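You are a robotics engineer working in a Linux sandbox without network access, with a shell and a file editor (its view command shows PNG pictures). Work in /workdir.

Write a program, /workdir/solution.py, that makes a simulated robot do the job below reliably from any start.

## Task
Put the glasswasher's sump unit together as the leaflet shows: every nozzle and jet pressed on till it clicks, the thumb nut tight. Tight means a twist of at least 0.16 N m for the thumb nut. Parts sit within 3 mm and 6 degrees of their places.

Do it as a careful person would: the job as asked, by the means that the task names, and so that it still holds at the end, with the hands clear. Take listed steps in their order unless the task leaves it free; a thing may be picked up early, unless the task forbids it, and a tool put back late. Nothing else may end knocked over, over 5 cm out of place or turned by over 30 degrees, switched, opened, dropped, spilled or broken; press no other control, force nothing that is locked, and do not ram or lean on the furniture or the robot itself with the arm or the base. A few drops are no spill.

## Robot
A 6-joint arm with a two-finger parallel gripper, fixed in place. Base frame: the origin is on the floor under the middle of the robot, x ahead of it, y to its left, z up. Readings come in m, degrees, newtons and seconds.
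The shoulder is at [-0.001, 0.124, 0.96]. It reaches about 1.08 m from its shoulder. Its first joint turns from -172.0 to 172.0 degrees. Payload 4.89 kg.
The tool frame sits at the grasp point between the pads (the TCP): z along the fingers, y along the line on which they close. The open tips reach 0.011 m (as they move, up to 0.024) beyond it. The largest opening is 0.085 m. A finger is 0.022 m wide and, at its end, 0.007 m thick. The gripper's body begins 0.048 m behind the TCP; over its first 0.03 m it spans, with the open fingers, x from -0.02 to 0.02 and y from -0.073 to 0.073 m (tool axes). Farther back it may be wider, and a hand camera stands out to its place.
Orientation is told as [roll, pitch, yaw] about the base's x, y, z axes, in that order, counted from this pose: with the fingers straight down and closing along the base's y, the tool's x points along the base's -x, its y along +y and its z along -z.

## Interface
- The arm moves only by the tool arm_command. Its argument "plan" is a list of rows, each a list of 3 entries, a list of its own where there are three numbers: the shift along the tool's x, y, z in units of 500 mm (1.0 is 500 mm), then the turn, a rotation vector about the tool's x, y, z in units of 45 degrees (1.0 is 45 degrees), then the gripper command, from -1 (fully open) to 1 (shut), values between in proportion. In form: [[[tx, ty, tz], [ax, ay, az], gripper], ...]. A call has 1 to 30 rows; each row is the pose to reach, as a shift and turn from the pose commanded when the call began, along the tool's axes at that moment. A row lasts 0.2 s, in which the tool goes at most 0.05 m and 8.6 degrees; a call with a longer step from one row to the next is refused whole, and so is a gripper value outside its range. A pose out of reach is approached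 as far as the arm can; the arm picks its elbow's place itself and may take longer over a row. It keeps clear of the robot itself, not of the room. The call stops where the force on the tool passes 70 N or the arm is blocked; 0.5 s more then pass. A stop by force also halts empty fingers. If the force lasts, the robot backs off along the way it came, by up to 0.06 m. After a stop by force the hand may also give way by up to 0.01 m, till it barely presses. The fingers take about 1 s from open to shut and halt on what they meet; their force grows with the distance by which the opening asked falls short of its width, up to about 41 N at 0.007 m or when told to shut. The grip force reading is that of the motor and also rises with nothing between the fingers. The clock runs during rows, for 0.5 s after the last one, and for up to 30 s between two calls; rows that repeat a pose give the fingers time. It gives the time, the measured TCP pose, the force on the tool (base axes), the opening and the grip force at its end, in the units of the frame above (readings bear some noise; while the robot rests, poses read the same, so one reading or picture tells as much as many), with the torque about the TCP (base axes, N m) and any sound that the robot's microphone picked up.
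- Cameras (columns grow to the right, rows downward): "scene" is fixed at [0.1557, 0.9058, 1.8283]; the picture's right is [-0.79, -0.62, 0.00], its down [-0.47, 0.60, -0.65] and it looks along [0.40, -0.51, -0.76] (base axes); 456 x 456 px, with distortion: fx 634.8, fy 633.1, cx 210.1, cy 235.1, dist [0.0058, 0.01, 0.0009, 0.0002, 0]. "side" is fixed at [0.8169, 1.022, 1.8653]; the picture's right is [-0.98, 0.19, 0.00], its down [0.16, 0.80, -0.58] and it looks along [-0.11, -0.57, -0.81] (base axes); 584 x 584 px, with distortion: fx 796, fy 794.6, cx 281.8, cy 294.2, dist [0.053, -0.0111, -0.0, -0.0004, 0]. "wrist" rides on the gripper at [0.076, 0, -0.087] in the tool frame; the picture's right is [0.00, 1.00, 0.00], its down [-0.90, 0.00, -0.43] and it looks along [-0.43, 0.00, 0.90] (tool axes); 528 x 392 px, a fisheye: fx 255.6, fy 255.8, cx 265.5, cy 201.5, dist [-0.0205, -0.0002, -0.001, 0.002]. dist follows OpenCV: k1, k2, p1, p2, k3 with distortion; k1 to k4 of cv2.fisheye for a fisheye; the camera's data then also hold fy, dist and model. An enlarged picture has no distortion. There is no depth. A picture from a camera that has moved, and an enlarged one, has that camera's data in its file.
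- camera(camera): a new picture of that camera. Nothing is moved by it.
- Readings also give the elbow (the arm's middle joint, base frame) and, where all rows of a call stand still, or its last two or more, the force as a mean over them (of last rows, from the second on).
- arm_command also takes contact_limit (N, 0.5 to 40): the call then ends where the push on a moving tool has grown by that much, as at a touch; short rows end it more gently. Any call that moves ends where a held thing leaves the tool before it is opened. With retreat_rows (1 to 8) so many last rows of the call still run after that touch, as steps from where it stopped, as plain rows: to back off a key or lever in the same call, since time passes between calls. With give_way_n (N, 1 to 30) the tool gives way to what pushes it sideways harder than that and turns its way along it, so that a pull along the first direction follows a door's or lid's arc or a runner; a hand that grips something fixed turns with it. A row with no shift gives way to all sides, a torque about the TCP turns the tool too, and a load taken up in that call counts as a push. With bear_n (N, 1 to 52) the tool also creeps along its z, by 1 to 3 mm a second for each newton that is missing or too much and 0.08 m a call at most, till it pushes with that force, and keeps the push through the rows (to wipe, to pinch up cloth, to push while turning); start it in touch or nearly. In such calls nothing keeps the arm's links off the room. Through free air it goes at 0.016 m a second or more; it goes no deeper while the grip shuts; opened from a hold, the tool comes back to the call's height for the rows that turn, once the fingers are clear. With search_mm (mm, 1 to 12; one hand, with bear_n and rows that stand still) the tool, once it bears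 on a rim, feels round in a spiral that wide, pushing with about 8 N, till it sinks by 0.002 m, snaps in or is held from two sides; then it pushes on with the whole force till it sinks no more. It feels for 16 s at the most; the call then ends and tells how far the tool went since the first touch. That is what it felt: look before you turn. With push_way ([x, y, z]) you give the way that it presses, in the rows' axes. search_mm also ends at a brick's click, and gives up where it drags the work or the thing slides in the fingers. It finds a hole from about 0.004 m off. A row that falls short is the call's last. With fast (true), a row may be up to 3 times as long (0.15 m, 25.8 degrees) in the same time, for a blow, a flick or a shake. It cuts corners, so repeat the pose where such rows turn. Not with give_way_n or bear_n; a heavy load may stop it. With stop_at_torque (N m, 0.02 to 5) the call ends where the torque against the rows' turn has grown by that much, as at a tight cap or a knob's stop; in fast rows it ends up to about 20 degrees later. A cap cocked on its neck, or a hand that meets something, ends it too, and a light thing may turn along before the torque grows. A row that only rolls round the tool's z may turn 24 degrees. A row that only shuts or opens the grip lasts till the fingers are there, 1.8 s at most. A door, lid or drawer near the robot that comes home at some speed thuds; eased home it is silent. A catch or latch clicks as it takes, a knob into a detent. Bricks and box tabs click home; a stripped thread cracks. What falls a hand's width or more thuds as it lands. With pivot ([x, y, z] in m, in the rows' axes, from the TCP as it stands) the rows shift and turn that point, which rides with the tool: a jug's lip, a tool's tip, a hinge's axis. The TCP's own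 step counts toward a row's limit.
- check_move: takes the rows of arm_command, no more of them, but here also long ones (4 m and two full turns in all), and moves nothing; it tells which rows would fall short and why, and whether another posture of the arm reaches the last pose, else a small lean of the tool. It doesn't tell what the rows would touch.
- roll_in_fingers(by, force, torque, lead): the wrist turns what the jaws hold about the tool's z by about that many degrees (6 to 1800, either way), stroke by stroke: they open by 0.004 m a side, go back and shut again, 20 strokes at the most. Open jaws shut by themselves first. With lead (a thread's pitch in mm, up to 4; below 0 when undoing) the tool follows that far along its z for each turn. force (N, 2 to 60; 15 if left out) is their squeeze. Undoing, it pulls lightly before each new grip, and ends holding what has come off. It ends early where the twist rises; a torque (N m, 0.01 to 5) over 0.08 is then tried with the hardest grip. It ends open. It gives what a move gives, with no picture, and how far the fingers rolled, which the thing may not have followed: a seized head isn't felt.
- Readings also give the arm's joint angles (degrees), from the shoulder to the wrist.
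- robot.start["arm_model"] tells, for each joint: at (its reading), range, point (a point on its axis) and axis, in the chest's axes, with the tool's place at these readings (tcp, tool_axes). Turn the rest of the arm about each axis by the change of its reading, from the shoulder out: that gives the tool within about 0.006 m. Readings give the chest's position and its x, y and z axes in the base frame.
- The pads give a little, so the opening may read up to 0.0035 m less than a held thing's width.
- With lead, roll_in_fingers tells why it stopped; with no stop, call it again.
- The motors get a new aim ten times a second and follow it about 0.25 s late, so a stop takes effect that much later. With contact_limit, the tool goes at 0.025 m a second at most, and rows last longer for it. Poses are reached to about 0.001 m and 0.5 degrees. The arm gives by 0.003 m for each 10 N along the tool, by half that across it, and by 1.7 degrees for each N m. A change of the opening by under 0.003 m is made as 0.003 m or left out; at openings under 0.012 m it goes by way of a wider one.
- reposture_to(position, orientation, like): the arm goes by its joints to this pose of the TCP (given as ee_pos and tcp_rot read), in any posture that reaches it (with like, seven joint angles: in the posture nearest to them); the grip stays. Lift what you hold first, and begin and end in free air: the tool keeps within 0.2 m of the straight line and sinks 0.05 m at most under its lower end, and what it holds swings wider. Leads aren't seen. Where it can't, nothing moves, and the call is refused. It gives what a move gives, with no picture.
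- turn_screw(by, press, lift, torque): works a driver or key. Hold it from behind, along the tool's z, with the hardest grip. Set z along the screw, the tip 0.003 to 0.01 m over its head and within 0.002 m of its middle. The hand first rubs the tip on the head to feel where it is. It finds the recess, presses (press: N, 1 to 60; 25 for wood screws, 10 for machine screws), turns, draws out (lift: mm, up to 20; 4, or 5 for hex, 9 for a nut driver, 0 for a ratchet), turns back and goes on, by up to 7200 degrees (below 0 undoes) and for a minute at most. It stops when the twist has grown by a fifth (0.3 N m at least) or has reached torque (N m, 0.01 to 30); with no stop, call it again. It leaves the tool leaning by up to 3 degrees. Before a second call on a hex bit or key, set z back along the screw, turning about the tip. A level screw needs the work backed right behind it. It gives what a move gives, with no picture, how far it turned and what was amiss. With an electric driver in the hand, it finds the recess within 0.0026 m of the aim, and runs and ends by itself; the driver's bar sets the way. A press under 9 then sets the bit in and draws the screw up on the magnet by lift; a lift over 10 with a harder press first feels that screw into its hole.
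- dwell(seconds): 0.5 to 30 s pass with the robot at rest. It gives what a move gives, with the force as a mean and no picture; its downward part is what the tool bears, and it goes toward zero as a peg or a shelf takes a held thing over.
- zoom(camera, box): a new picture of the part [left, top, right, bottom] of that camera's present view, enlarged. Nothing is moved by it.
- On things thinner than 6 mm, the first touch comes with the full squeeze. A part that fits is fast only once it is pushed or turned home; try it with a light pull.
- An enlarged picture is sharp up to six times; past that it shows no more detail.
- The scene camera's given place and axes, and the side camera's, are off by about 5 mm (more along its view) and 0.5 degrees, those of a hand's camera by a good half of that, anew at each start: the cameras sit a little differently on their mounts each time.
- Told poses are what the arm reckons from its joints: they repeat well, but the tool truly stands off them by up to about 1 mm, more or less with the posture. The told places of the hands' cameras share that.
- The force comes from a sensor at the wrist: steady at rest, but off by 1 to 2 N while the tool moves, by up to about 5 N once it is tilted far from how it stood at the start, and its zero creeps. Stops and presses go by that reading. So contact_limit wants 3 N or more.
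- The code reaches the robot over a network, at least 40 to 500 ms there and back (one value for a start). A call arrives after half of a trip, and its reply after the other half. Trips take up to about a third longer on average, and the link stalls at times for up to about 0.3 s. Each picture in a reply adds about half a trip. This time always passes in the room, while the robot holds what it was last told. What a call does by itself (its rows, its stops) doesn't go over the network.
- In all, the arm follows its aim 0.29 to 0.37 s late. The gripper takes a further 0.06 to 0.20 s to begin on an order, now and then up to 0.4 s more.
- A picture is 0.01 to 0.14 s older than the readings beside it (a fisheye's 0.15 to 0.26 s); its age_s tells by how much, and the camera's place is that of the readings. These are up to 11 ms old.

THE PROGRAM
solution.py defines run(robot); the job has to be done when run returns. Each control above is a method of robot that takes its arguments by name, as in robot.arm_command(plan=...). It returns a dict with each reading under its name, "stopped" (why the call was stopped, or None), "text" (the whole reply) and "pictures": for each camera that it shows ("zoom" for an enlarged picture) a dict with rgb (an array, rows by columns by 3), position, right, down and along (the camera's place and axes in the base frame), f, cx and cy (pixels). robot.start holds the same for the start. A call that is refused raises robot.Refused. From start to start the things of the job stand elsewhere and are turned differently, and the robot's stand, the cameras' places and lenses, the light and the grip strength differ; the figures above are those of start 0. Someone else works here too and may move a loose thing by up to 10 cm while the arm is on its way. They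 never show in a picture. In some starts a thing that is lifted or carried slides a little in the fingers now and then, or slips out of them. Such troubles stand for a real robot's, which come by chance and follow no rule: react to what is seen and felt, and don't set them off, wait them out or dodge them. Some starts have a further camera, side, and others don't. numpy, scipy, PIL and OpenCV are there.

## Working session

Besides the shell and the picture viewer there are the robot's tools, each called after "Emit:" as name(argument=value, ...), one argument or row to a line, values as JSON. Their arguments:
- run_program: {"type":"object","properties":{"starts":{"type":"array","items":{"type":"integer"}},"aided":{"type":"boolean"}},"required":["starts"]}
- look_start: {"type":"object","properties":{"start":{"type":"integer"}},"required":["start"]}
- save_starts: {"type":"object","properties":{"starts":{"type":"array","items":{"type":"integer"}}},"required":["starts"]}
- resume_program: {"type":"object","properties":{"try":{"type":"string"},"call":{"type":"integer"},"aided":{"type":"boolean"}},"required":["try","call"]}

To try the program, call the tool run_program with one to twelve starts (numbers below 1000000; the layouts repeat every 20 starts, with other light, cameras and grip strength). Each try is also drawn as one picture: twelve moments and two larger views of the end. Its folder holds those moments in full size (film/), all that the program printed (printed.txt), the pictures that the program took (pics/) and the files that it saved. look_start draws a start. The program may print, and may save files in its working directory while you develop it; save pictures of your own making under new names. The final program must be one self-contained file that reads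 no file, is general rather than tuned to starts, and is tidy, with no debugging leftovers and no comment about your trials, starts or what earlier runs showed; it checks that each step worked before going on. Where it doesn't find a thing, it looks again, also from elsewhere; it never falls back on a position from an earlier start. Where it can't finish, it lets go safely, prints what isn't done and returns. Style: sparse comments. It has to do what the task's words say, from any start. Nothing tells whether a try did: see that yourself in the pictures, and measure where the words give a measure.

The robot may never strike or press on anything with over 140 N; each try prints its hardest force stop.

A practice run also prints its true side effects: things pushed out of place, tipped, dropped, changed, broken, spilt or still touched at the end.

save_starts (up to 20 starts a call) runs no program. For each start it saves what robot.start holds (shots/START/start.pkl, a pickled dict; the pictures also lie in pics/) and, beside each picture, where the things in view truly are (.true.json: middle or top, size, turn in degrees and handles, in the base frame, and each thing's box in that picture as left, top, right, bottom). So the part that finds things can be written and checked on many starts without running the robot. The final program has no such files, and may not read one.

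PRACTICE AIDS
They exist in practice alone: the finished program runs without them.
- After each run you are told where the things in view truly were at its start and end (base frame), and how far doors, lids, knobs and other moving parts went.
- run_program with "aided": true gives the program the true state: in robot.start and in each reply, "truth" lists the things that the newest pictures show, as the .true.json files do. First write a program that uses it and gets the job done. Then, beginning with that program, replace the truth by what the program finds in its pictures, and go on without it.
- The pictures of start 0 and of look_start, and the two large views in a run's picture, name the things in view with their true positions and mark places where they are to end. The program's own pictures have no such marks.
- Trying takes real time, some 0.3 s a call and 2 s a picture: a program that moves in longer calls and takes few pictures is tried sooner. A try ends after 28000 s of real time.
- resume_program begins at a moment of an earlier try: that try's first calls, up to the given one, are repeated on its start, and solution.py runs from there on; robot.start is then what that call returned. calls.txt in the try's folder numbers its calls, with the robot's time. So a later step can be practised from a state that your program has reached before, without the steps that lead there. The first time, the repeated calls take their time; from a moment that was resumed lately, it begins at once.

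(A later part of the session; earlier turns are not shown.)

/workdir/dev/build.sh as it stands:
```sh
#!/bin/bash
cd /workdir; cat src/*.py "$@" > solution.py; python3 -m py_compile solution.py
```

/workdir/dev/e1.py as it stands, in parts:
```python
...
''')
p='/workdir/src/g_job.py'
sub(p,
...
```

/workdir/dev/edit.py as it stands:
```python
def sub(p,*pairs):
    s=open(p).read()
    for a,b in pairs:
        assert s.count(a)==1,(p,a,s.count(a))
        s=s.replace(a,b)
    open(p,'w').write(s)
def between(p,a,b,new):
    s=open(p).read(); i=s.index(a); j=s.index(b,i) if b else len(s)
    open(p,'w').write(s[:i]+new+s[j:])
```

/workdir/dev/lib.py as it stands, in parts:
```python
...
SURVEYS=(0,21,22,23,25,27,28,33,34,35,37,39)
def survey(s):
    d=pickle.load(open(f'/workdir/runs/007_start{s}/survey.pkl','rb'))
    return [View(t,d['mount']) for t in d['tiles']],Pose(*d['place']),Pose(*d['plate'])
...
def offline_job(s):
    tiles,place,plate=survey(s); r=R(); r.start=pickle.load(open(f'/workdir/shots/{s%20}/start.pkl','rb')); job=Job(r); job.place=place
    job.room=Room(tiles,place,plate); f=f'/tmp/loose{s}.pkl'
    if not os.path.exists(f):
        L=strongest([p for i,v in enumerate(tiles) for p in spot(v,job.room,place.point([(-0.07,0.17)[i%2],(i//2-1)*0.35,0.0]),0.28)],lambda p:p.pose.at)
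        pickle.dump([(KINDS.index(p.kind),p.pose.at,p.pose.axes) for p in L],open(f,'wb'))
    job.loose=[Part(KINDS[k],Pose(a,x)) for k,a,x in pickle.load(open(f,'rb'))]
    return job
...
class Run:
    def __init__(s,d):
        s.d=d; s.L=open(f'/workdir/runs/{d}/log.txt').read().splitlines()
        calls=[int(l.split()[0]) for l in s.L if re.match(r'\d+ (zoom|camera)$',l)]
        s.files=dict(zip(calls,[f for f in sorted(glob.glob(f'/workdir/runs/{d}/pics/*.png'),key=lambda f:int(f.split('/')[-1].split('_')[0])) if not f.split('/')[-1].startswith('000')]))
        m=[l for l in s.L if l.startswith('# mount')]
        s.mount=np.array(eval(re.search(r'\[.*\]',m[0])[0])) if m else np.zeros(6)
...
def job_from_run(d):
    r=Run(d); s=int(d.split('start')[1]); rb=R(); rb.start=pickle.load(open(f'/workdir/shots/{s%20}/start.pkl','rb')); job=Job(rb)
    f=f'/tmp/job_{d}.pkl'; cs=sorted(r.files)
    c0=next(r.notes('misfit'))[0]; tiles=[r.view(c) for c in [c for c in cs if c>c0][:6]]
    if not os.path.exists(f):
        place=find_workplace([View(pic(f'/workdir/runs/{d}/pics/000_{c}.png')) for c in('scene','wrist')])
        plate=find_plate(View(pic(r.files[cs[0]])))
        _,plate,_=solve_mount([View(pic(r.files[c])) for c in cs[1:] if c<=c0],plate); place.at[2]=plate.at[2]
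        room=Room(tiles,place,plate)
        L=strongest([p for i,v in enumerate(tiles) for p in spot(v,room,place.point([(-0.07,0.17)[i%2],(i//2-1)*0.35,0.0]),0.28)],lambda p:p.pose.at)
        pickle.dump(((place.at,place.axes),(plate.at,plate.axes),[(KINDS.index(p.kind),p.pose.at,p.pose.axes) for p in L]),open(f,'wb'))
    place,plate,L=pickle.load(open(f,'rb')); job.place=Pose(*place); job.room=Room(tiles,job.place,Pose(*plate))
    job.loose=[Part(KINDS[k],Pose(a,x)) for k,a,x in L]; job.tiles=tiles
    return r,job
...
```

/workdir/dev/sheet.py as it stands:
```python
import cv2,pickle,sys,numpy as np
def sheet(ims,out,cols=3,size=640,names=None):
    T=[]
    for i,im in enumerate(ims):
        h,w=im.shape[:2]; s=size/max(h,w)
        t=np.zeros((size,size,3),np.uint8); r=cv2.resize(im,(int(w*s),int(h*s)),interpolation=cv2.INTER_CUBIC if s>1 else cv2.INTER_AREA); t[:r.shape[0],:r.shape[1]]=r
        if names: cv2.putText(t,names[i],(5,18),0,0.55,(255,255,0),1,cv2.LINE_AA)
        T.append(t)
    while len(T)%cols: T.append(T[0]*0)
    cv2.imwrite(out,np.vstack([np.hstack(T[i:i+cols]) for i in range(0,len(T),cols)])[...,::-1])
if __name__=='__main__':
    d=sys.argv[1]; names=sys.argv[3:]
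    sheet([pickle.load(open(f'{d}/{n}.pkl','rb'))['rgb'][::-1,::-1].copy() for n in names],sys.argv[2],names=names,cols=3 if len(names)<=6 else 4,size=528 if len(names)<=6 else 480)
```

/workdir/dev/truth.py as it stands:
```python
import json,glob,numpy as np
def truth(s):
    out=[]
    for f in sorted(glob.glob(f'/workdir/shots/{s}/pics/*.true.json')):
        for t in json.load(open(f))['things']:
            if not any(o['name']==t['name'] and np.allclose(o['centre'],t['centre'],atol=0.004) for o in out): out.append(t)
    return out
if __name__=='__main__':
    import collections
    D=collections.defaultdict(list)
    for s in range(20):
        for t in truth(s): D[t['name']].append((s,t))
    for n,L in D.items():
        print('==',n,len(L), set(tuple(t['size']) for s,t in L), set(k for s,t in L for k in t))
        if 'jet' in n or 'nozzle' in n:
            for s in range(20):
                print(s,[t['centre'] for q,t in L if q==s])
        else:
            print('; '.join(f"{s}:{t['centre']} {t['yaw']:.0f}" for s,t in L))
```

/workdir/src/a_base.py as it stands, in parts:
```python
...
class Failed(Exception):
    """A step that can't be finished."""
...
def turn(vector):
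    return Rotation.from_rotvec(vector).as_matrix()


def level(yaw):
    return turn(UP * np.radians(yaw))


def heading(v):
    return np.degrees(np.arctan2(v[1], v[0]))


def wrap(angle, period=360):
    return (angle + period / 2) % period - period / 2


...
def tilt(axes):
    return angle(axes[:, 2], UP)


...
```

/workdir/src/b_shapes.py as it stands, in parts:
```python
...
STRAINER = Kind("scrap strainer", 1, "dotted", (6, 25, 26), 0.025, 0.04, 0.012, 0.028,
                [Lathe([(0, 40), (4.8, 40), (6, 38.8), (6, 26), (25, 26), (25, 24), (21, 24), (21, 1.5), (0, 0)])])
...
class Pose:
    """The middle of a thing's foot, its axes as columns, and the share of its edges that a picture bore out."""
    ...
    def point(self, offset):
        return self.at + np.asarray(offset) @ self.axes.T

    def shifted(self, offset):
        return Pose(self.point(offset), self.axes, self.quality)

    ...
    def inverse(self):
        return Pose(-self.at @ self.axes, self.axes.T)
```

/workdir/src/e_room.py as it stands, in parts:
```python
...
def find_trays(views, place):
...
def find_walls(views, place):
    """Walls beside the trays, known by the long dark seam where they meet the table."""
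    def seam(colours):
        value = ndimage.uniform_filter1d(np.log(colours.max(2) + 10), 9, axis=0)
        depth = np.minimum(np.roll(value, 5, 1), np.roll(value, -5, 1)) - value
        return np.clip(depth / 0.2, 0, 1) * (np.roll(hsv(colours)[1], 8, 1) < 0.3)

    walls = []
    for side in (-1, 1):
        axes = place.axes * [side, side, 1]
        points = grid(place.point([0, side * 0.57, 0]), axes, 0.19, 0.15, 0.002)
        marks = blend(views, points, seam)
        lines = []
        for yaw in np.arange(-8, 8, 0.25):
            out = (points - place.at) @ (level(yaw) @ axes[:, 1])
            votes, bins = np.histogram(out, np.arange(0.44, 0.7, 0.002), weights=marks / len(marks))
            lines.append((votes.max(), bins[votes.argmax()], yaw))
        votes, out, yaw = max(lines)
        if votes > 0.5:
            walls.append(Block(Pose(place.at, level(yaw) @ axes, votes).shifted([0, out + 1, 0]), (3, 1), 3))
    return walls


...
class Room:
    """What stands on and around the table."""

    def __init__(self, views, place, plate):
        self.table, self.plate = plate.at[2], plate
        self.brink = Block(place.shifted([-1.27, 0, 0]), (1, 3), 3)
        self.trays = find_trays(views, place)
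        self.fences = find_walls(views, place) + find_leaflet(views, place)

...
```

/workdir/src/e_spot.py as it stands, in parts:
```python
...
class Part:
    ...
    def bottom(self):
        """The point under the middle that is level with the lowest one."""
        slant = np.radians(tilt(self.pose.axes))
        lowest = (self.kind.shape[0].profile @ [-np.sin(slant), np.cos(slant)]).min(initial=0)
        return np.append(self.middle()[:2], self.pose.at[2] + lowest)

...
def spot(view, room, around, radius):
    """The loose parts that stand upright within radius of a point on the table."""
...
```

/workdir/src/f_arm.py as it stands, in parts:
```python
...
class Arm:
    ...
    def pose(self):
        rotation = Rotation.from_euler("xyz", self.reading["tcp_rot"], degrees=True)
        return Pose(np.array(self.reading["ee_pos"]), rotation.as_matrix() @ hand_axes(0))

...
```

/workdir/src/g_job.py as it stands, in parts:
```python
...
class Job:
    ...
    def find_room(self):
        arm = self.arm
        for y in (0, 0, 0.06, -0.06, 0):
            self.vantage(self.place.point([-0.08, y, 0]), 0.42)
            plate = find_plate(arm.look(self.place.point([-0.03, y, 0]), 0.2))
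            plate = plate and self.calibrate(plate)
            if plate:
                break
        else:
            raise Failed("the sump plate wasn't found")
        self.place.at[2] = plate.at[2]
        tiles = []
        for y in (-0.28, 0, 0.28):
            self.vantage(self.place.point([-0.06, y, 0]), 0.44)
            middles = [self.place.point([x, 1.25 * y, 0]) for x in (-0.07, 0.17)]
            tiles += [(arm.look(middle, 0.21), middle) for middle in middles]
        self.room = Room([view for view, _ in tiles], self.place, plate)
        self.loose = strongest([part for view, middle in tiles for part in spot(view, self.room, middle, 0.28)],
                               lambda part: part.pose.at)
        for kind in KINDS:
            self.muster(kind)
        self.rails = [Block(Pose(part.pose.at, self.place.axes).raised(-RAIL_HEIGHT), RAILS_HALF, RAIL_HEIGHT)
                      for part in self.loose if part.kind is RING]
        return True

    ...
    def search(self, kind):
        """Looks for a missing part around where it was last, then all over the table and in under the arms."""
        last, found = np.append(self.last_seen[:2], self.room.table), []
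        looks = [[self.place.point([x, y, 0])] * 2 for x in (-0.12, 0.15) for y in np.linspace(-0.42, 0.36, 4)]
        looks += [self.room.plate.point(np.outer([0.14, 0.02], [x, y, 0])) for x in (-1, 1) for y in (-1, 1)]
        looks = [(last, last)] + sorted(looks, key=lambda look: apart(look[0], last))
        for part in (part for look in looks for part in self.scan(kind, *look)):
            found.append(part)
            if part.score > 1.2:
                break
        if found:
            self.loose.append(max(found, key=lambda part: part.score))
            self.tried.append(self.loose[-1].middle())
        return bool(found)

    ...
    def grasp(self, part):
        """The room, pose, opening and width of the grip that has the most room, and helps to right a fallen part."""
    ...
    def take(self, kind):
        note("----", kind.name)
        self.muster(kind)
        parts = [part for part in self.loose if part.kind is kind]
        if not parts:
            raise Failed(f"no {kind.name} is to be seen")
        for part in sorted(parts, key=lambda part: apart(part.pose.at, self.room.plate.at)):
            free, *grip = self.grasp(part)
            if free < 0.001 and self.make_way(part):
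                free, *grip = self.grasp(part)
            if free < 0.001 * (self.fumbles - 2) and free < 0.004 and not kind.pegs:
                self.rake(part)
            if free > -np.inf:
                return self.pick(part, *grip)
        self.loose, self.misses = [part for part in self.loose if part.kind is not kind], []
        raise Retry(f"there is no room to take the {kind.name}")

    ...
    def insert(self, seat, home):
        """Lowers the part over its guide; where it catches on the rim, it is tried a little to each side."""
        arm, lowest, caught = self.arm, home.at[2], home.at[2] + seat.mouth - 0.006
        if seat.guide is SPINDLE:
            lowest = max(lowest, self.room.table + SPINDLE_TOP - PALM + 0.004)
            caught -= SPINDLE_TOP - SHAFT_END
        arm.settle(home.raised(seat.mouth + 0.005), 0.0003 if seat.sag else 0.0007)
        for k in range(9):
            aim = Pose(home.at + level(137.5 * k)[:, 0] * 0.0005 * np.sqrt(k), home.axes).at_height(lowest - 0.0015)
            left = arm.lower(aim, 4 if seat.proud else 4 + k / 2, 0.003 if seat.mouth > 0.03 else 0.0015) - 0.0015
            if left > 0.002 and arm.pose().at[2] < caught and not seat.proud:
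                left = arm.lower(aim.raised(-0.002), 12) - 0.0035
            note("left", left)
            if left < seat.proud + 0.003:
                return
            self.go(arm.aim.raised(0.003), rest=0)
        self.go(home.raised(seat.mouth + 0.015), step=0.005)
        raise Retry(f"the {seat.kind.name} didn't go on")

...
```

View /workdir/dev/a.png

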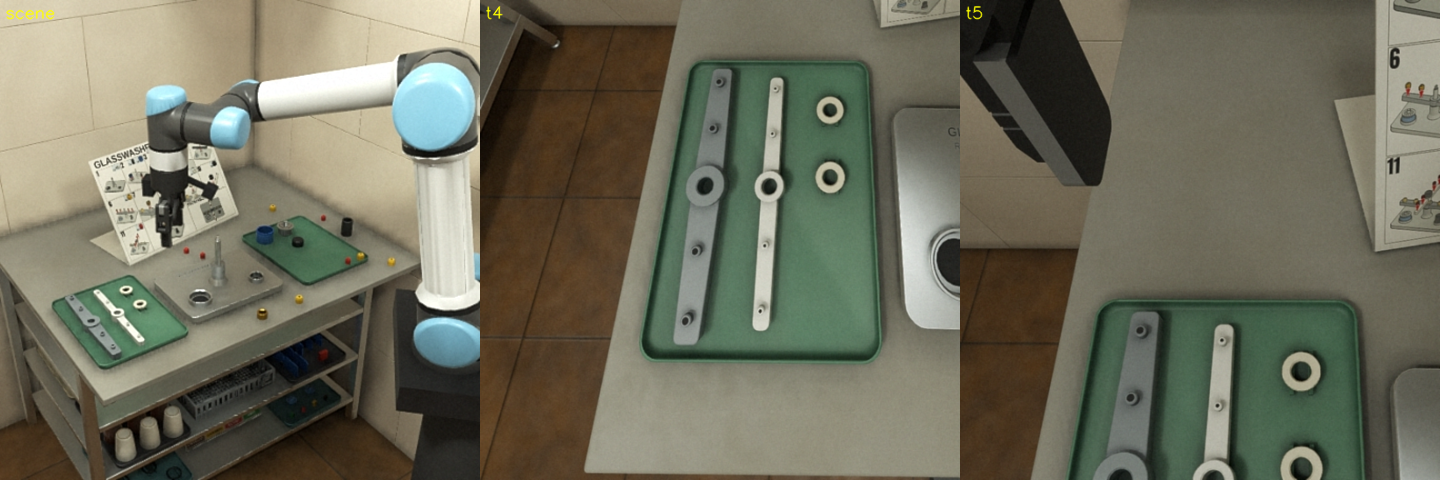

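```bash
cd /workdir/dev && ls /workdir/runs/007_start0; cat > t.py <<'E'
from lib import *
def rep(name,room,place):
    inv=place.inverse()
    print(name,[ (inv.point(t.pose.at)[:2].round(3).tolist(),np.sort(t.half).round(3).tolist(), round(float(wrap(heading(t.pose.axes[:,0])-heading(place.axes[:,0]),90)),1)) for t in room.trays],'plate',inv.point(room.plate.at)[:2].round(3),[(round(float(abs(inv.point(f.pose.at)[1])-1)*np.sign(inv.point(f.pose.at)[1]),3),round(float(f.pose.quality),2)) for f in room.fences if f.height>1])
for s in SURVEYS:
    try: tiles,place,plate=survey(s)
    except Exception as e: continue
    rep(s,Room(tiles,place,plate),place)
for d in ('044_start78','044_start79'):
    r,job=job_from_run(d); rep(d,job.room,job.place)
E
python3 t.py | sed 's/np.float64//g'
```

```text
calls.txt
film.png
printed.txt
solution.py
survey.pkl
0 [([0.001, 0.298], [0.116, 0.151], 1.7), ([0.007, -0.284], [0.116, 0.151], 0.8)] plate [-0.01   0.013] [((-0.522), 1.0)]
21 [([0.01, -0.281], [0.115, 0.151], 0.0), ([0.014, 0.291], [0.115, 0.151], 1.5)] plate [-0.015  0.011] [((-0.518), 1.1)]
22 [([0.017, 0.283], [0.114, 0.15], -1.8), ([0.02, -0.284], [0.114, 0.15], -0.9)] plate [0.013 0.007] [((-0.522), 1.0)]
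23 [([0.001, 0.288], [0.114, 0.15], 1.4), ([0.004, -0.273], [0.115, 0.15], -2.5)] plate [0.001 0.007] [((-0.522), 1.0)]
25 [([-0.022, 0.315], [0.115, 0.15], 2.1), ([-0.015, -0.26], [0.114, 0.15], 0.0)] plate [-0.026  0.031] [((-0.498), 1.0)]
27 [([0.006, -0.287], [0.114, 0.151], -1.7), ([0.006, 0.291], [0.115, 0.151], 1.6)] plate [0.003 0.005] [((-0.524), 1.04)]
28 [([0.002, 0.286], [0.114, 0.149], 0.5), ([0.008, -0.281], [0.114, 0.149], 0.0)] plate [0.006 0.011] [((-0.534), 1.0)]
33 [([-0.003, 0.298], [0.115, 0.15], 5.5), ([0.006, -0.286], [0.115, 0.15], 3.0)] plate [-0.032  0.018] [((-0.522), 1.0)]
34 [([-0.002, 0.295], [0.115, 0.15], 0.6), ([0.011, -0.289], [0.115, 0.15], 1.8)] plate [-0.03  0.01] [((-0.525), 1.0)]
35 [([0.003, 0.284], [0.114, 0.15], -3.5), ([0.01, -0.29], [0.115, 0.15], -1.2)] plate [ 0.005 -0.   ] [((-0.528), 1.0)]
37 [([0.003, 0.292], [0.114, 0.15], 3.4), ([0.011, -0.278], [0.115, 0.15], 0.0)] plate [0.002 0.012] [((-0.518), 1.0)]
39 [([-0.011, 0.29], [0.115, 0.15], 0.9), ([-0.003, -0.291], [0.115, 0.15], 0.7)] plate [-0.027  0.011] [((-0.528), 1.0)]
044_start78 [([0.002, 0.302], [0.115, 0.15], 0.6), ([0.006, -0.277], [0.115, 0.151], 2.1)] plate [-0.016  0.014] [((-0.513), 1.01)]
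044_start79 [([-0.047, -0.24], [0.115, 0.151], -0.7), ([-0.04, 0.34], [0.116, 0.151], -0.6)] plate [-0.064  0.063] [((-0.48), 1.0), ((0.454), 0.81)]
```

```bash
cd /workdir/dev && cat > t_tries.py <<'E'
import sys,re,glob,collections
T=collections.defaultdict(list)
for d in sorted(sum((glob.glob(f'/workdir/runs/{a}*') for a in sys.argv[1:]),[])):
    cur='';held=None;lefts=[]
    def flush():
        global lefts
        if lefts: T[cur].append((d[-2:],held,lefts))
        lefts=[]
    for l in open(d+'/log.txt'):
        if l.startswith('# ----'): flush(); cur=l[7:].strip()
        elif l.startswith('# held'): flush(); v=re.findall(r'\[[^]]*\]',l); held=(re.search(r'q=(\S+)',l)[1],v[1],v[2])
        elif l.startswith('# left'): lefts.append(float(l.split()[2]))
    flush()
for k,v in T.items():
    print(k,len(v),dict(collections.Counter(len(x[2]) for x in v)))
    for x in v:
        if len(x[2])>2 or k=='overflow pipe': print('   ',x[0],*x[1],x[2])
E
python3 t_tries.py 042 043 044 | sed 's/, / /g'
```

```text
overflow pipe 20 {2: 3 1: 14 5: 1 9: 2}
    42 0.51 [0.0 -0.0 -0.5] [-0.1 0.4 0.0] [10.7 0.8]
    49 0.57 [0.3 -0.3 -0.7] [0.1 0.2 -0.0] [0.8]
    61 0.44 [0.4 -0.2 -1.5] [0.2 0.4 -0.0] [1.0]
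    67 0.56 [0.0 -0.2 -0.6] [0.1 0.1 -0.0] [0.6]
    68 0.50 [0.4 -0.2 0.1] [0.2 0.4 -0.1] [-0.3]
    70 0.49 [0.7 -0.2 -0.3] [0.1 0.4 -0.0] [0.5]
    71 0.49 [0.3 0.0 -0.3] [-0.1 0.1 0.0] [0.7]
    72 0.61 [-0.4 -0.1 -0.9] [0.2 0.0 -0.0] [0.8]
    73 0.51 [0.2 0.0 -0.8] [-0.1 -0.1 -0.0] [1.0]
    74 0.50 [-1.2 0.2 0.6] [-0.3 0.2 0.2] [0.5]
    75 0.52 [-0.1 -0.2 -0.7] [-0.0 -0.1 0.0] [0.7]
    76 0.48 [-0.1 -0.0 -1.1] [-0.1 0.3 0.0] [1.1]
    77 0.64 [0.7 0.3 -1.2] [-0.2 0.5 -0.0] [12.0 12.0 12.1 12.6 1.3]
    78 0.50 [1.3 -0.6 -1.8] [0.2 0.6 0.0] [12.4 12.4 12.9 12.8 12.5 13.6 12.4 12.8 13.7]
    78 0.51 [0.2 0.1 -0.1] [0.1 -0.1 -0.0] [12.9 12.0 12.8 13.2 12.0 13.7 12.1 12.7 13.2]
    78 0.47 [-0.1 -0.1 -0.4] [-0.2 -0.4 -0.0] [1.0]
    79 0.50 [0.8 0.2 -0.1] [-0.1 0.3 0.1] [10.2 0.3]
    80 0.43 [-1.1 -0.1 -0.2] [0.4 -0.1 -0.2] [0.6]
    78 0.50 [1.3 -0.6 -2.1] [0.2 0.6 -0.0] [12.3 2.0]
    79 0.49 [0.1 -0.5 0.2] [0.3 0.3 -0.1] [0.2]
fine filter 18 {2: 2 1: 15 5: 1}
    70 0.79 [0.3 -0.1 -0.5] [-0.0 0.0 0.0] [11.4 11.4 11.5 12.1 0.8]
scrap strainer 17 {1: 17}
bearing ring 31 {2: 2 1: 28 5: 1}
    49 0.83 [-0.1 -0.4 0.1] [0.1 -0.1 0.0] [49.4 49.5 49.1 50.0 -1.3]
wash arm 15 {2: 2 1: 13}
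wash nozzle 62 {1: 62}
spacer bush 14 {1: 13 2: 1}
rinse arm 14 {1: 13 2: 1}
thumb nut 14 {1: 14}
rinse jet 56 {1: 56}
```

```bash
cd /workdir/dev && cat > e6.py <<'E'
from edit import *
sub('/workdir/src/e_room.py',
("np.arange(0.44, 0.7, 0.002)","np.arange(0.46, 0.7, 0.002)"),
('''    def __init__(self, views, place, plate):
        self.table, self.plate = plate.at[2], plate
''','''    def __init__(self, views, place, plate, trays):
        self.table, self.plate, self.trays = plate.at[2], plate, trays
'''),
('''        self.trays = find_trays(views, place)
''',''))
sub('/workdir/src/g_job.py',
('''        self.room = Room([view for view, _ in tiles], self.place, plate)
''','''        views = [view for view, _ in tiles]
        trays = find_trays(views, self.place)
        if len(trays) == 2:
            self.place.at = (trays[0].pose.at + trays[1].pose.at) / 2
        self.room = Room(views, self.place, plate, trays)
'''),
('''        looks = [[self.place.point([x, y, 0])] * 2 for x in (-0.12, 0.15) for y in np.linspace(-0.42, 0.36, 4)]
''','''        place = self.place.shifted(level(120 * self.fumbles)[0] * 0.04 * (self.fumbles > 1))
        looks = [[place.point([x, y, 0])] * 2 for x in (-0.12, 0.15) for y in np.linspace(-0.42, 0.36, 4)]
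        looks += [[place.point([0.38, y, 0])] * 2 for y in (-0.38, 0.34)]
'''),
('''            raise Failed(f"no {kind.name} is to be seen")''','''            raise (Retry if self.fumbles % 4 < 3 else Failed)(f"no {kind.name} is to be seen")'''),
('''        for k in range(9):
            aim''','''        for k in range(9 if seat.proud else 20):
            aim'''),
("4 if seat.proud else 4 + k / 2,","4 if seat.proud else min(4 + k / 2, 8),"))
sub('/workdir/dev/lib.py',("job.room=Room(tiles,place,plate);","job.room=Room(tiles,place,plate,find_trays(tiles,place));"),
("room=Room(tiles,place,plate)\n","place0=Pose(place.at.copy(),place.axes); trays=find_trays(tiles,place); place.at=(trays[0].pose.at+trays[1].pose.at)/2; room=Room(tiles,place,plate,trays)\n"),
("spot(v,room,place.point","spot(v,room,place0.point"),
("Room(tiles,job.place,Pose(*plate))","Room(tiles,job.place,Pose(*plate),find_trays(tiles,job.place))"))
E
python3 e6.py; rm -f /tmp/job_*.pkl; cat > t.py <<'E'
from lib import *
for d in ('044_start79','044_start78'):
    r,job=job_from_run(d); inv=job.place.inverse()
    print([(inv.point(f.pose.at).round(3).tolist(),round(float(f.pose.quality),2)) for f in job.room.fences])
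print(inv.point([0.982,-0.367,0.744]))
for yaw in range(0,360,45):
    p=Part(STRAINER,Pose(np.zeros(3),level(yaw)@turn([0,np.radians(82),0])))
    p.pose.at=np.array([0.982,-0.367,job.room.table])-p.bottom()
    free,pose,*_=job.grasp(p); print(yaw,round(free*1000,1) if pose else None, pose and round(tilt(-pose.axes)))
E
python3 t.py
```

```text
[([-0.007, -1.53, 0.0], 1.0), ([0.331, -0.044, 0.118], 0.87)]
[([0.06, -1.527, 0.0], 1.0), ([0.297, 0.042, 0.118], 0.96)]
[ 0.3624 -0.4352  0.0244]
0 None None
45 7.4 33
90 None None
135 6.8 33
180 None None
225 7.4 33
270 None None
315 6.8 33
```

```bash
cd /workdir && dev/build.sh dev/x_debug.py
```

```text
(no output)
```

Emit:
run_program(
  starts=[79,81,82,83,84,85],
)

```text
start 79: the program ran to its end; ended at 1039 s after 518 calls; force stops 0; side effects: none; picture: runs/045_start79/film.png
truly, at the start (base frame, m): sump plate middle [0.603, -0.256, 0.799], turned -136.0 degrees; fine filter middle [0.517, -0.508, 0.744], turned -135.0 degrees; scrap strainer middle [0.465, -0.561, 0.746], turned -135.0 degrees; overflow pipe middle [0.289, -0.595, 0.745], turned -114.0 degrees; bearing ring middle [0.827, -0.179, 0.736], turned -135.0 degrees; wash arm middle [0.862, -0.024, 0.739], turned 135.0 degrees; spacer bush middle [0.473, -0.15, 0.728], turned 103.0 degrees; rinse arm middle [0.814, -0.073, 0.737], turned 135.0 degrees; bearing ring middle [0.774, -0.126, 0.736], turned -135.0 degrees; wash nozzle middle [0.52, -0.707, 0.728], turned 88.0 degrees; wash nozzle middle [0.162, -0.452, 0.728], turned 126.0 degrees; wash nozzle middle [0.391, -0.23, 0.728], turned 43.0 degrees; wash nozzle middle [0.245, -0.455, 0.734], turned 145.0 degrees; rinse jet middle [0.675, -0.392, 0.728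], turned -30.0 degrees; rinse jet middle [0.726, -0.41, 0.728], turned -27.0 degrees; rinse jet middle [0.278, -0.428, 0.734], turned 133.0 degrees
truly, at the end (base frame, m): sump plate middle [0.603, -0.256, 0.799], turned -136.0 degrees; fine filter middle [0.629, -0.161, 0.76], turned -110.0 degrees; scrap strainer middle [0.63, -0.161, 0.774], turned -101.0 degrees; overflow pipe middle [0.507, -0.279, 0.767], turned -68.0 degrees; bearing ring middle [0.603, -0.255, 0.862], turned -140.0 degrees; wash arm middle [0.603, -0.255, 0.813], turned 44.0 degrees; spacer bush middle [0.603, -0.255, 0.832], turned 108.0 degrees; rinse arm middle [0.603, -0.255, 0.851], turned 134.0 degrees; bearing ring middle [0.603, -0.256, 0.797], turned -143.0 degrees; wash nozzle middle [0.521, -0.335, 0.826], turned 27.0 degrees; wash nozzle middle [0.685, -0.175, 0.827], turned -114.0 degrees; wash nozzle middle [0.56, -0.297, 0.826], turned -42.0 degrees; wash nozzle middle [0.646, -0.213, 0.826], turned -80.0 degrees; rinse jet middle [0.641, -0.295, 0.862], turned -35.0 degrees; rinse jet middle [0.564, -0.216, 0.862], turned -21.0 degrees; rinse jet middle [0.527, -0.178, 0.862], turned 139.0 degrees
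Trying again: the wash nozzle doesn't lie as it seemed
Trying again: the rinse jet isn't where it was

start 81: the program ran to its end; ended at 1038 s after 510 calls; force stops 0; side effects: none; picture: runs/045_start81/film.png
truly, at the start (base frame, m): sump plate middle [0.704, 0.136, 0.799], turned -88.0 degrees; fine filter middle [0.825, -0.094, 0.744], turned -90.0 degrees; scrap strainer middle [0.825, -0.168, 0.746], turned -90.0 degrees; overflow pipe middle [0.819, -0.232, 0.751], turned -90.0 degrees; bearing ring middle [0.821, 0.35, 0.736], turned -89.0 degrees; wash arm middle [0.733, 0.482, 0.739], turned -179.0 degrees; spacer bush middle [0.552, 0.225, 0.728], turned -87.0 degrees; rinse arm middle [0.734, 0.415, 0.737], turned -179.0 degrees; bearing ring middle [0.746, 0.349, 0.736], turned -89.0 degrees; wash nozzle middle [0.547, -0.154, 0.728], turned 168.0 degrees; wash nozzle middle [0.552, 0.024, 0.728], turned -147.0 degrees; wash nozzle middle [0.547, -0.328, 0.728], turned -59.0 degrees; wash nozzle middle [0.918, -0.295, 0.728], turned -159.0 degrees; rinse jet middle [0.604, -0.331, 0.728], turned 2.0 degrees; rinse jet middle [0.815, -0.358, 0.728], turned 174.0 degrees; rinse jet middle [0.533, -0.015, 0.728], turned -177.0 degrees
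truly, at the end (base frame, m): sump plate middle [0.704, 0.136, 0.799], turned -88.0 degrees; fine filter middle [0.653, 0.22, 0.76], turned -58.0 degrees; scrap strainer middle [0.653, 0.22, 0.774], turned -68.0 degrees; overflow pipe middle [0.657, 0.049, 0.767], turned -68.0 degrees; bearing ring middle [0.705, 0.136, 0.862], turned -83.0 degrees; wash arm middle [0.704, 0.137, 0.813], turned 91.0 degrees; spacer bush middle [0.704, 0.137, 0.832], turned -94.0 degrees; rinse arm middle [0.705, 0.136, 0.851], turned -178.0 degrees; bearing ring middle [0.704, 0.136, 0.797], turned -97.0 degrees; wash nozzle middle [0.702, 0.197, 0.826], turned -104.0 degrees; wash nozzle middle [0.705, 0.077, 0.826], turned 83.0 degrees; wash nozzle middle [0.701, 0.252, 0.826], turned 74.0 degrees; wash nozzle middle [0.707, 0.022, 0.826], turned 157.0 degrees; rinse jet middle [0.597, 0.133, 0.862], turned 104.0 degrees; rinse jet middle [0.813, 0.14, 0.862], turned -65.0 degrees; rinse jet middle [0.65, 0.135, 0.862], turned -156.0 degrees
Trying again: the wash nozzle isn't where it was
Trying again: the rinse arm slipped out of the fingers

start 82: the program ran to its end; ended at 1132 s after 506 calls; force stops 0; side effects: none; picture: runs/045_start82/film.png
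truly, at the start (base frame, m): sump plate middle [0.567, 0.034, 0.799], turned -90.0 degrees; fine filter middle [0.675, -0.194, 0.744], turned -90.0 degrees; scrap strainer middle [0.382, -0.293, 0.74], turned -103.0 degrees; overflow pipe middle [0.651, -0.43, 0.745], turned 73.0 degrees; bearing ring middle [0.65, 0.243, 0.736], turned -91.0 degrees; wash arm middle [0.567, 0.379, 0.739], turned 179.0 degrees; spacer bush middle [0.391, 0.006, 0.728], turned -146.0 degrees; rinse arm middle [0.566, 0.311, 0.737], turned 179.0 degrees; bearing ring middle [0.575, 0.244, 0.736], turned -91.0 degrees; wash nozzle middle [0.44, -0.183, 0.734], turned 124.0 degrees; wash nozzle middle [0.581, -0.421, 0.728], turned -37.0 degrees; wash nozzle middle [0.421, 0.064, 0.728], turned -93.0 degrees; wash nozzle middle [0.389, -0.059, 0.728], turned -23.0 degrees; rinse jet middle [0.439, -0.224, 0.734], turned -51.0 degrees; rinse jet middle [0.391, -0.128, 0.728], turned 103.0 degrees; rinse jet middle [0.489, -0.436, 0.728], turned -84.0 degrees
truly, at the end (base frame, m): sump plate middle [0.567, 0.034, 0.799], turned -90.0 degrees; fine filter middle [0.517, 0.119, 0.76], turned -80.0 degrees; scrap strainer middle [0.518, 0.119, 0.774], turned -43.0 degrees; overflow pipe middle [0.518, -0.051, 0.767], turned 103.0 degrees; bearing ring middle [0.567, 0.034, 0.862], turned -113.0 degrees; wash arm middle [0.566, 0.034, 0.813], turned 90.0 degrees; spacer bush middle [0.566, 0.034, 0.832], turned -136.0 degrees; rinse arm middle [0.567, 0.034, 0.851], turned 180.0 degrees; bearing ring middle [0.567, 0.034, 0.797], turned -116.0 degrees; wash nozzle middle [0.567, -0.081, 0.826], turned 75.0 degrees; wash nozzle middle [0.566, 0.149, 0.826], turned 109.0 degrees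; wash nozzle middle [0.567, -0.026, 0.826], turned -172.0 degrees; wash nozzle middle [0.566, 0.094, 0.826], turned 127.0 degrees; rinse jet middle [0.622, 0.034, 0.862], turned -1.0 degrees; rinse jet middle [0.512, 0.034, 0.862], turned 143.0 degrees; rinse jet middle [0.459, 0.034, 0.862], turned -29.0 degrees

start 83: the program ran to its end; ended at 989 s after 509 calls; force stops 0; side effects: none; picture: runs/045_start83/film.png
truly, at the start (base frame, m): sump plate middle [0.617, 0.184, 0.799], turned -90.0 degrees; fine filter middle [0.723, -0.036, 0.744], turned -92.0 degrees; scrap strainer middle [0.721, -0.11, 0.746], turned -92.0 degrees; overflow pipe middle [0.759, -0.261, 0.745], turned -85.0 degrees; bearing ring middle [0.7, 0.402, 0.736], turned -88.0 degrees; wash arm middle [0.619, 0.529, 0.739], turned -172.0 degrees; spacer bush middle [0.46, 0.306, 0.728], turned -68.0 degrees; rinse arm middle [0.612, 0.465, 0.737], turned -178.0 degrees; bearing ring middle [0.625, 0.399, 0.736], turned -88.0 degrees; wash nozzle middle [0.485, -0.127, 0.734], turned -24.0 degrees; wash nozzle middle [0.774, 0.071, 0.728], turned 9.0 degrees; wash nozzle middle [0.899, -0.082, 0.728], turned 67.0 degrees; wash nozzle middle [0.431, -0.138, 0.728], turned 146.0 degrees; rinse jet middle [0.438, -0.025, 0.728], turned -44.0 degrees; rinse jet middle [0.472, 0.076, 0.728], turned -1.0 degrees; rinse jet middle [0.685, -0.272, 0.728], turned -9.0 degrees
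truly, at the end (base frame, m): sump plate middle [0.617, 0.184, 0.799], turned -90.0 degrees; fine filter middle [0.567, 0.268, 0.76], turned -61.0 degrees; scrap strainer middle [0.567, 0.269, 0.774], turned -61.0 degrees; overflow pipe middle [0.567, 0.099, 0.767], turned -34.0 degrees; bearing ring middle [0.617, 0.185, 0.862], turned -88.0 degrees; wash arm middle [0.616, 0.184, 0.813], turned 90.0 degrees; spacer bush middle [0.617, 0.184, 0.832], turned -89.0 degrees; rinse arm middle [0.617, 0.185, 0.851], turned -180.0 degrees; bearing ring middle [0.617, 0.184, 0.797], turned -88.0 degrees; wash nozzle middle [0.617, 0.244, 0.826], turned 136.0 degrees; wash nozzle middle [0.616, 0.124, 0.826], turned -71.0 degrees; wash nozzle middle [0.617, 0.299, 0.826], turned 58.0 degrees; wash nozzle middle [0.616, 0.069, 0.826], turned -121.0 degrees; rinse jet middle [0.672, 0.185, 0.862], turned -42.0 degrees; rinse jet middle [0.562, 0.184, 0.862], turned 10.0 degrees; rinse jet middle [0.509, 0.184, 0.862], turned 17.0 degrees

start 84: the program ran to its end; ended at 999 s after 527 calls; force stops 0; side effects: none; picture: runs/045_start84/film.png
truly, at the start (base frame, m): sump plate middle [0.567, 0.134, 0.799], turned -90.0 degrees; fine filter middle [0.675, -0.094, 0.744], turned -90.0 degrees; scrap strainer middle [0.675, -0.168, 0.746], turned -90.0 degrees; overflow pipe middle [0.512, -0.339, 0.745], turned -6.0 degrees; bearing ring middle [0.654, 0.361, 0.736], turned -91.0 degrees; wash arm middle [0.571, 0.497, 0.739], turned 179.0 degrees; spacer bush middle [0.44, 0.369, 0.734], turned -122.0 degrees; rinse arm middle [0.57, 0.429, 0.737], turned 179.0 degrees; bearing ring middle [0.579, 0.363, 0.736], turned -91.0 degrees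; wash nozzle middle [0.393, 0.032, 0.728], turned 121.0 degrees; wash nozzle middle [0.395, -0.269, 0.728], turned -102.0 degrees; wash nozzle middle [0.425, 0.171, 0.728], turned 24.0 degrees; wash nozzle middle [0.585, -0.309, 0.728], turned -34.0 degrees; rinse jet middle [0.424, -0.339, 0.728], turned -108.0 degrees; rinse jet middle [0.69, -0.314, 0.728], turned -178.0 degrees; rinse jet middle [0.706, 0.079, 0.728], turned -143.0 degrees
truly, at the end (base frame, m): sump plate middle [0.567, 0.134, 0.799], turned -90.0 degrees; fine filter middle [0.518, 0.219, 0.76], turned -56.0 degrees; scrap strainer middle [0.518, 0.219, 0.774], turned -60.0 degrees; overflow pipe middle [0.517, 0.049, 0.767], turned 33.0 degrees; bearing ring middle [0.566, 0.134, 0.862], turned -90.0 degrees; wash arm middle [0.567, 0.134, 0.813], turned 89.0 degrees; spacer bush middle [0.567, 0.134, 0.832], turned -122.0 degrees; rinse arm middle [0.566, 0.134, 0.851], turned 180.0 degrees; bearing ring middle [0.567, 0.134, 0.797], turned -91.0 degrees; wash nozzle middle [0.568, 0.194, 0.826], turned -123.0 degrees; wash nozzle middle [0.565, 0.019, 0.827], turned -12.0 degrees; wash nozzle middle [0.566, 0.074, 0.826], turned -67.0 degrees; wash nozzle middle [0.568, 0.249, 0.826], turned -39.0 degrees; rinse jet middle [0.674, 0.133, 0.862], turned -28.0 degrees; rinse jet middle [0.458, 0.135, 0.862], turned -138.0 degrees; rinse jet middle [0.511, 0.134, 0.862], turned 136.0 degrees
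Trying again: the wash nozzle missed its peg

start 85: the program ran to its end; ended at 1092 s after 525 calls; force stops 0; side effects: none; picture: runs/045_start85/film.png
truly, at the start (base frame, m): sump plate middle [0.667, 0.184, 0.799], turned -90.0 degrees; fine filter middle [0.775, -0.044, 0.744], turned -90.0 degrees; scrap strainer middle [0.637, -0.287, 0.74], turned -122.0 degrees; overflow pipe middle [0.889, -0.261, 0.745], turned 167.0 degrees; bearing ring middle [0.758, 0.405, 0.736], turned -88.0 degrees; wash arm middle [0.669, 0.536, 0.739], turned -178.0 degrees; spacer bush middle [0.82, 0.275, 0.728], turned -159.0 degrees; rinse arm middle [0.671, 0.468, 0.737], turned -178.0 degrees; bearing ring middle [0.683, 0.403, 0.736], turned -88.0 degrees; wash nozzle middle [0.757, -0.275, 0.728], turned 3.0 degrees; wash nozzle middle [0.875, -0.19, 0.728], turned 31.0 degrees; wash nozzle middle [0.491, 0.147, 0.728], turned 10.0 degrees; wash nozzle middle [0.481, -0.242, 0.728], turned 66.0 degrees; rinse jet middle [0.482, -0.126, 0.728], turned 161.0 degrees; rinse jet middle [0.539, -0.294, 0.728], turned -81.0 degrees; rinse jet middle [0.819, 0.188, 0.728], turned -121.0 degrees
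truly, at the end (base frame, m): sump plate middle [0.667, 0.184, 0.799], turned -90.0 degrees; fine filter middle [0.617, 0.269, 0.76], turned -50.0 degrees; scrap strainer middle [0.617, 0.269, 0.774], turned -62.0 degrees; overflow pipe middle [0.617, 0.099, 0.767], turned -134.0 degrees; bearing ring middle [0.667, 0.185, 0.862], turned -76.0 degrees; wash arm middle [0.667, 0.184, 0.813], turned 90.0 degrees; spacer bush middle [0.667, 0.184, 0.832], turned -168.0 degrees; rinse arm middle [0.667, 0.184, 0.851], turned -180.0 degrees; bearing ring middle [0.667, 0.183, 0.797], turned -88.0 degrees; wash nozzle middle [0.667, 0.299, 0.826], turned 133.0 degrees; wash nozzle middle [0.667, 0.244, 0.826], turned 152.0 degrees; wash nozzle middle [0.666, 0.124, 0.826], turned -79.0 degrees; wash nozzle middle [0.666, 0.069, 0.826], turned 16.0 degrees; rinse jet middle [0.559, 0.184, 0.862], turned 161.0 degrees; rinse jet middle [0.775, 0.184, 0.862], turned -37.0 degrees; rinse jet middle [0.722, 0.184, 0.862], turned 120.0 degrees
```

```bash
cd /workdir/dev && cat > fin.py <<'E'
from lib import *
ims=[];lab=[]
for d in sorted(sum((glob.glob(f'/workdir/runs/{a}*') for a in sys.argv[1:]),[])):
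    fs=sorted(glob.glob(d+'/pics/*.png'),key=lambda f:int(f.split('/')[-1].split('_')[0]))
    ims.append(cv2.imread(fs[-1])[::-1,::-1,::-1].copy()); lab.append(d.split('start')[1])
sheet(ims,'/workdir/dev/a.png',5 if len(ims)>6 else 3,260,lab)
E
python3 fin.py 045; python3 sum.py 045
```

```text
== 045_start79 133:!wash nozzle doesn't lie as it seemed; 167:set(nozzle 0 0 36.3); 207:set(nozzle 10 0 39.7); 248:set(nozzle 10 0 33.7); 355:nut proud -0.3; 365:set(jet 10 0 39.0); 376:seen(jet 0.02 [4.3 -6.8 0.0]); 376:!rinse jet isn't where it was; 392:held(jet 0.57 [6.7 0.0 -7.1] [-0.0 5.4 -0.0]); 481:set(jet 24 1 31.5); 518:askew [-0.1 -0.1] 
== 045_start81 118:left60.6; 120:left60.8; 185:set(nozzle 24 1 21.2); 225:seen(nozzle 0.05 [11.2 -3.8 0.0]); 225:!wash nozzle isn't where it was; 282:!rinse arm slipped out of the fingers; 343:nut proud -0.3; 380:set(jet 10 0 32.7); 421:set(jet 18 0 39.6); 463:set(jet 32 1 29.3); 510:askew [-0.0 -0.4] 
== 045_start82 179:set(nozzle 0 0 34.5); 230:set(nozzle 10 0 29.5); 348:nut proud -0.2; 386:set(jet 10 0 31.8); 426:set(jet 10 0 43.3); 469:set(jet 24 1 15.2); 506:askew [-0.0 0.5] 
== 045_start83 100:left49.2; 102:left48.8; 171:set(nozzle 10 0 22.5); 340:nut proud -0.0; 403:set(jet 24 1 25.2); 445:set(jet 10 0 33.2); 491:askew [-0.2 -1.6]; 500:askew [1.2 -0.4]; (:left x8); (:askew x3) 
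== 045_start84 41:held(pipe 0.45 [0.3 -0.1 -1.1] [-0.0 0.5 0.0]); 119:left61.4; 212:noclick; 214:held(nozzle 0.65 [-0.1 -0.1 -2.4] [-0.2 -2.0 0.0]); 214:depth -1.1; 215:!wash nozzle missed its peg; 243:set(nozzle 10 0 31.0); 356:nut proud -0.1; 365:set(jet 10 0 38.7); 445:set(jet 18 0 26.4); 491:set(jet 10 0 27.0); 511:held(jet 0.61 [1.8 -0.4 -1.8] [1.0 0.9 0.0]); 527:askew [-0.2 -0.6] 
== 045_start85 118:left61.4; 120:left62.2; 165:set(nozzle 10 0 37.1); 212:set(nozzle 10 0 46.3); 259:set(nozzle 24 1 16.6); 373:nut proud 0.4; 383:set(jet 24 1 36.8); 488:set(jet 24 1 28.9); 525:askew [-0.1 -0.3]; (:left x3) 
```

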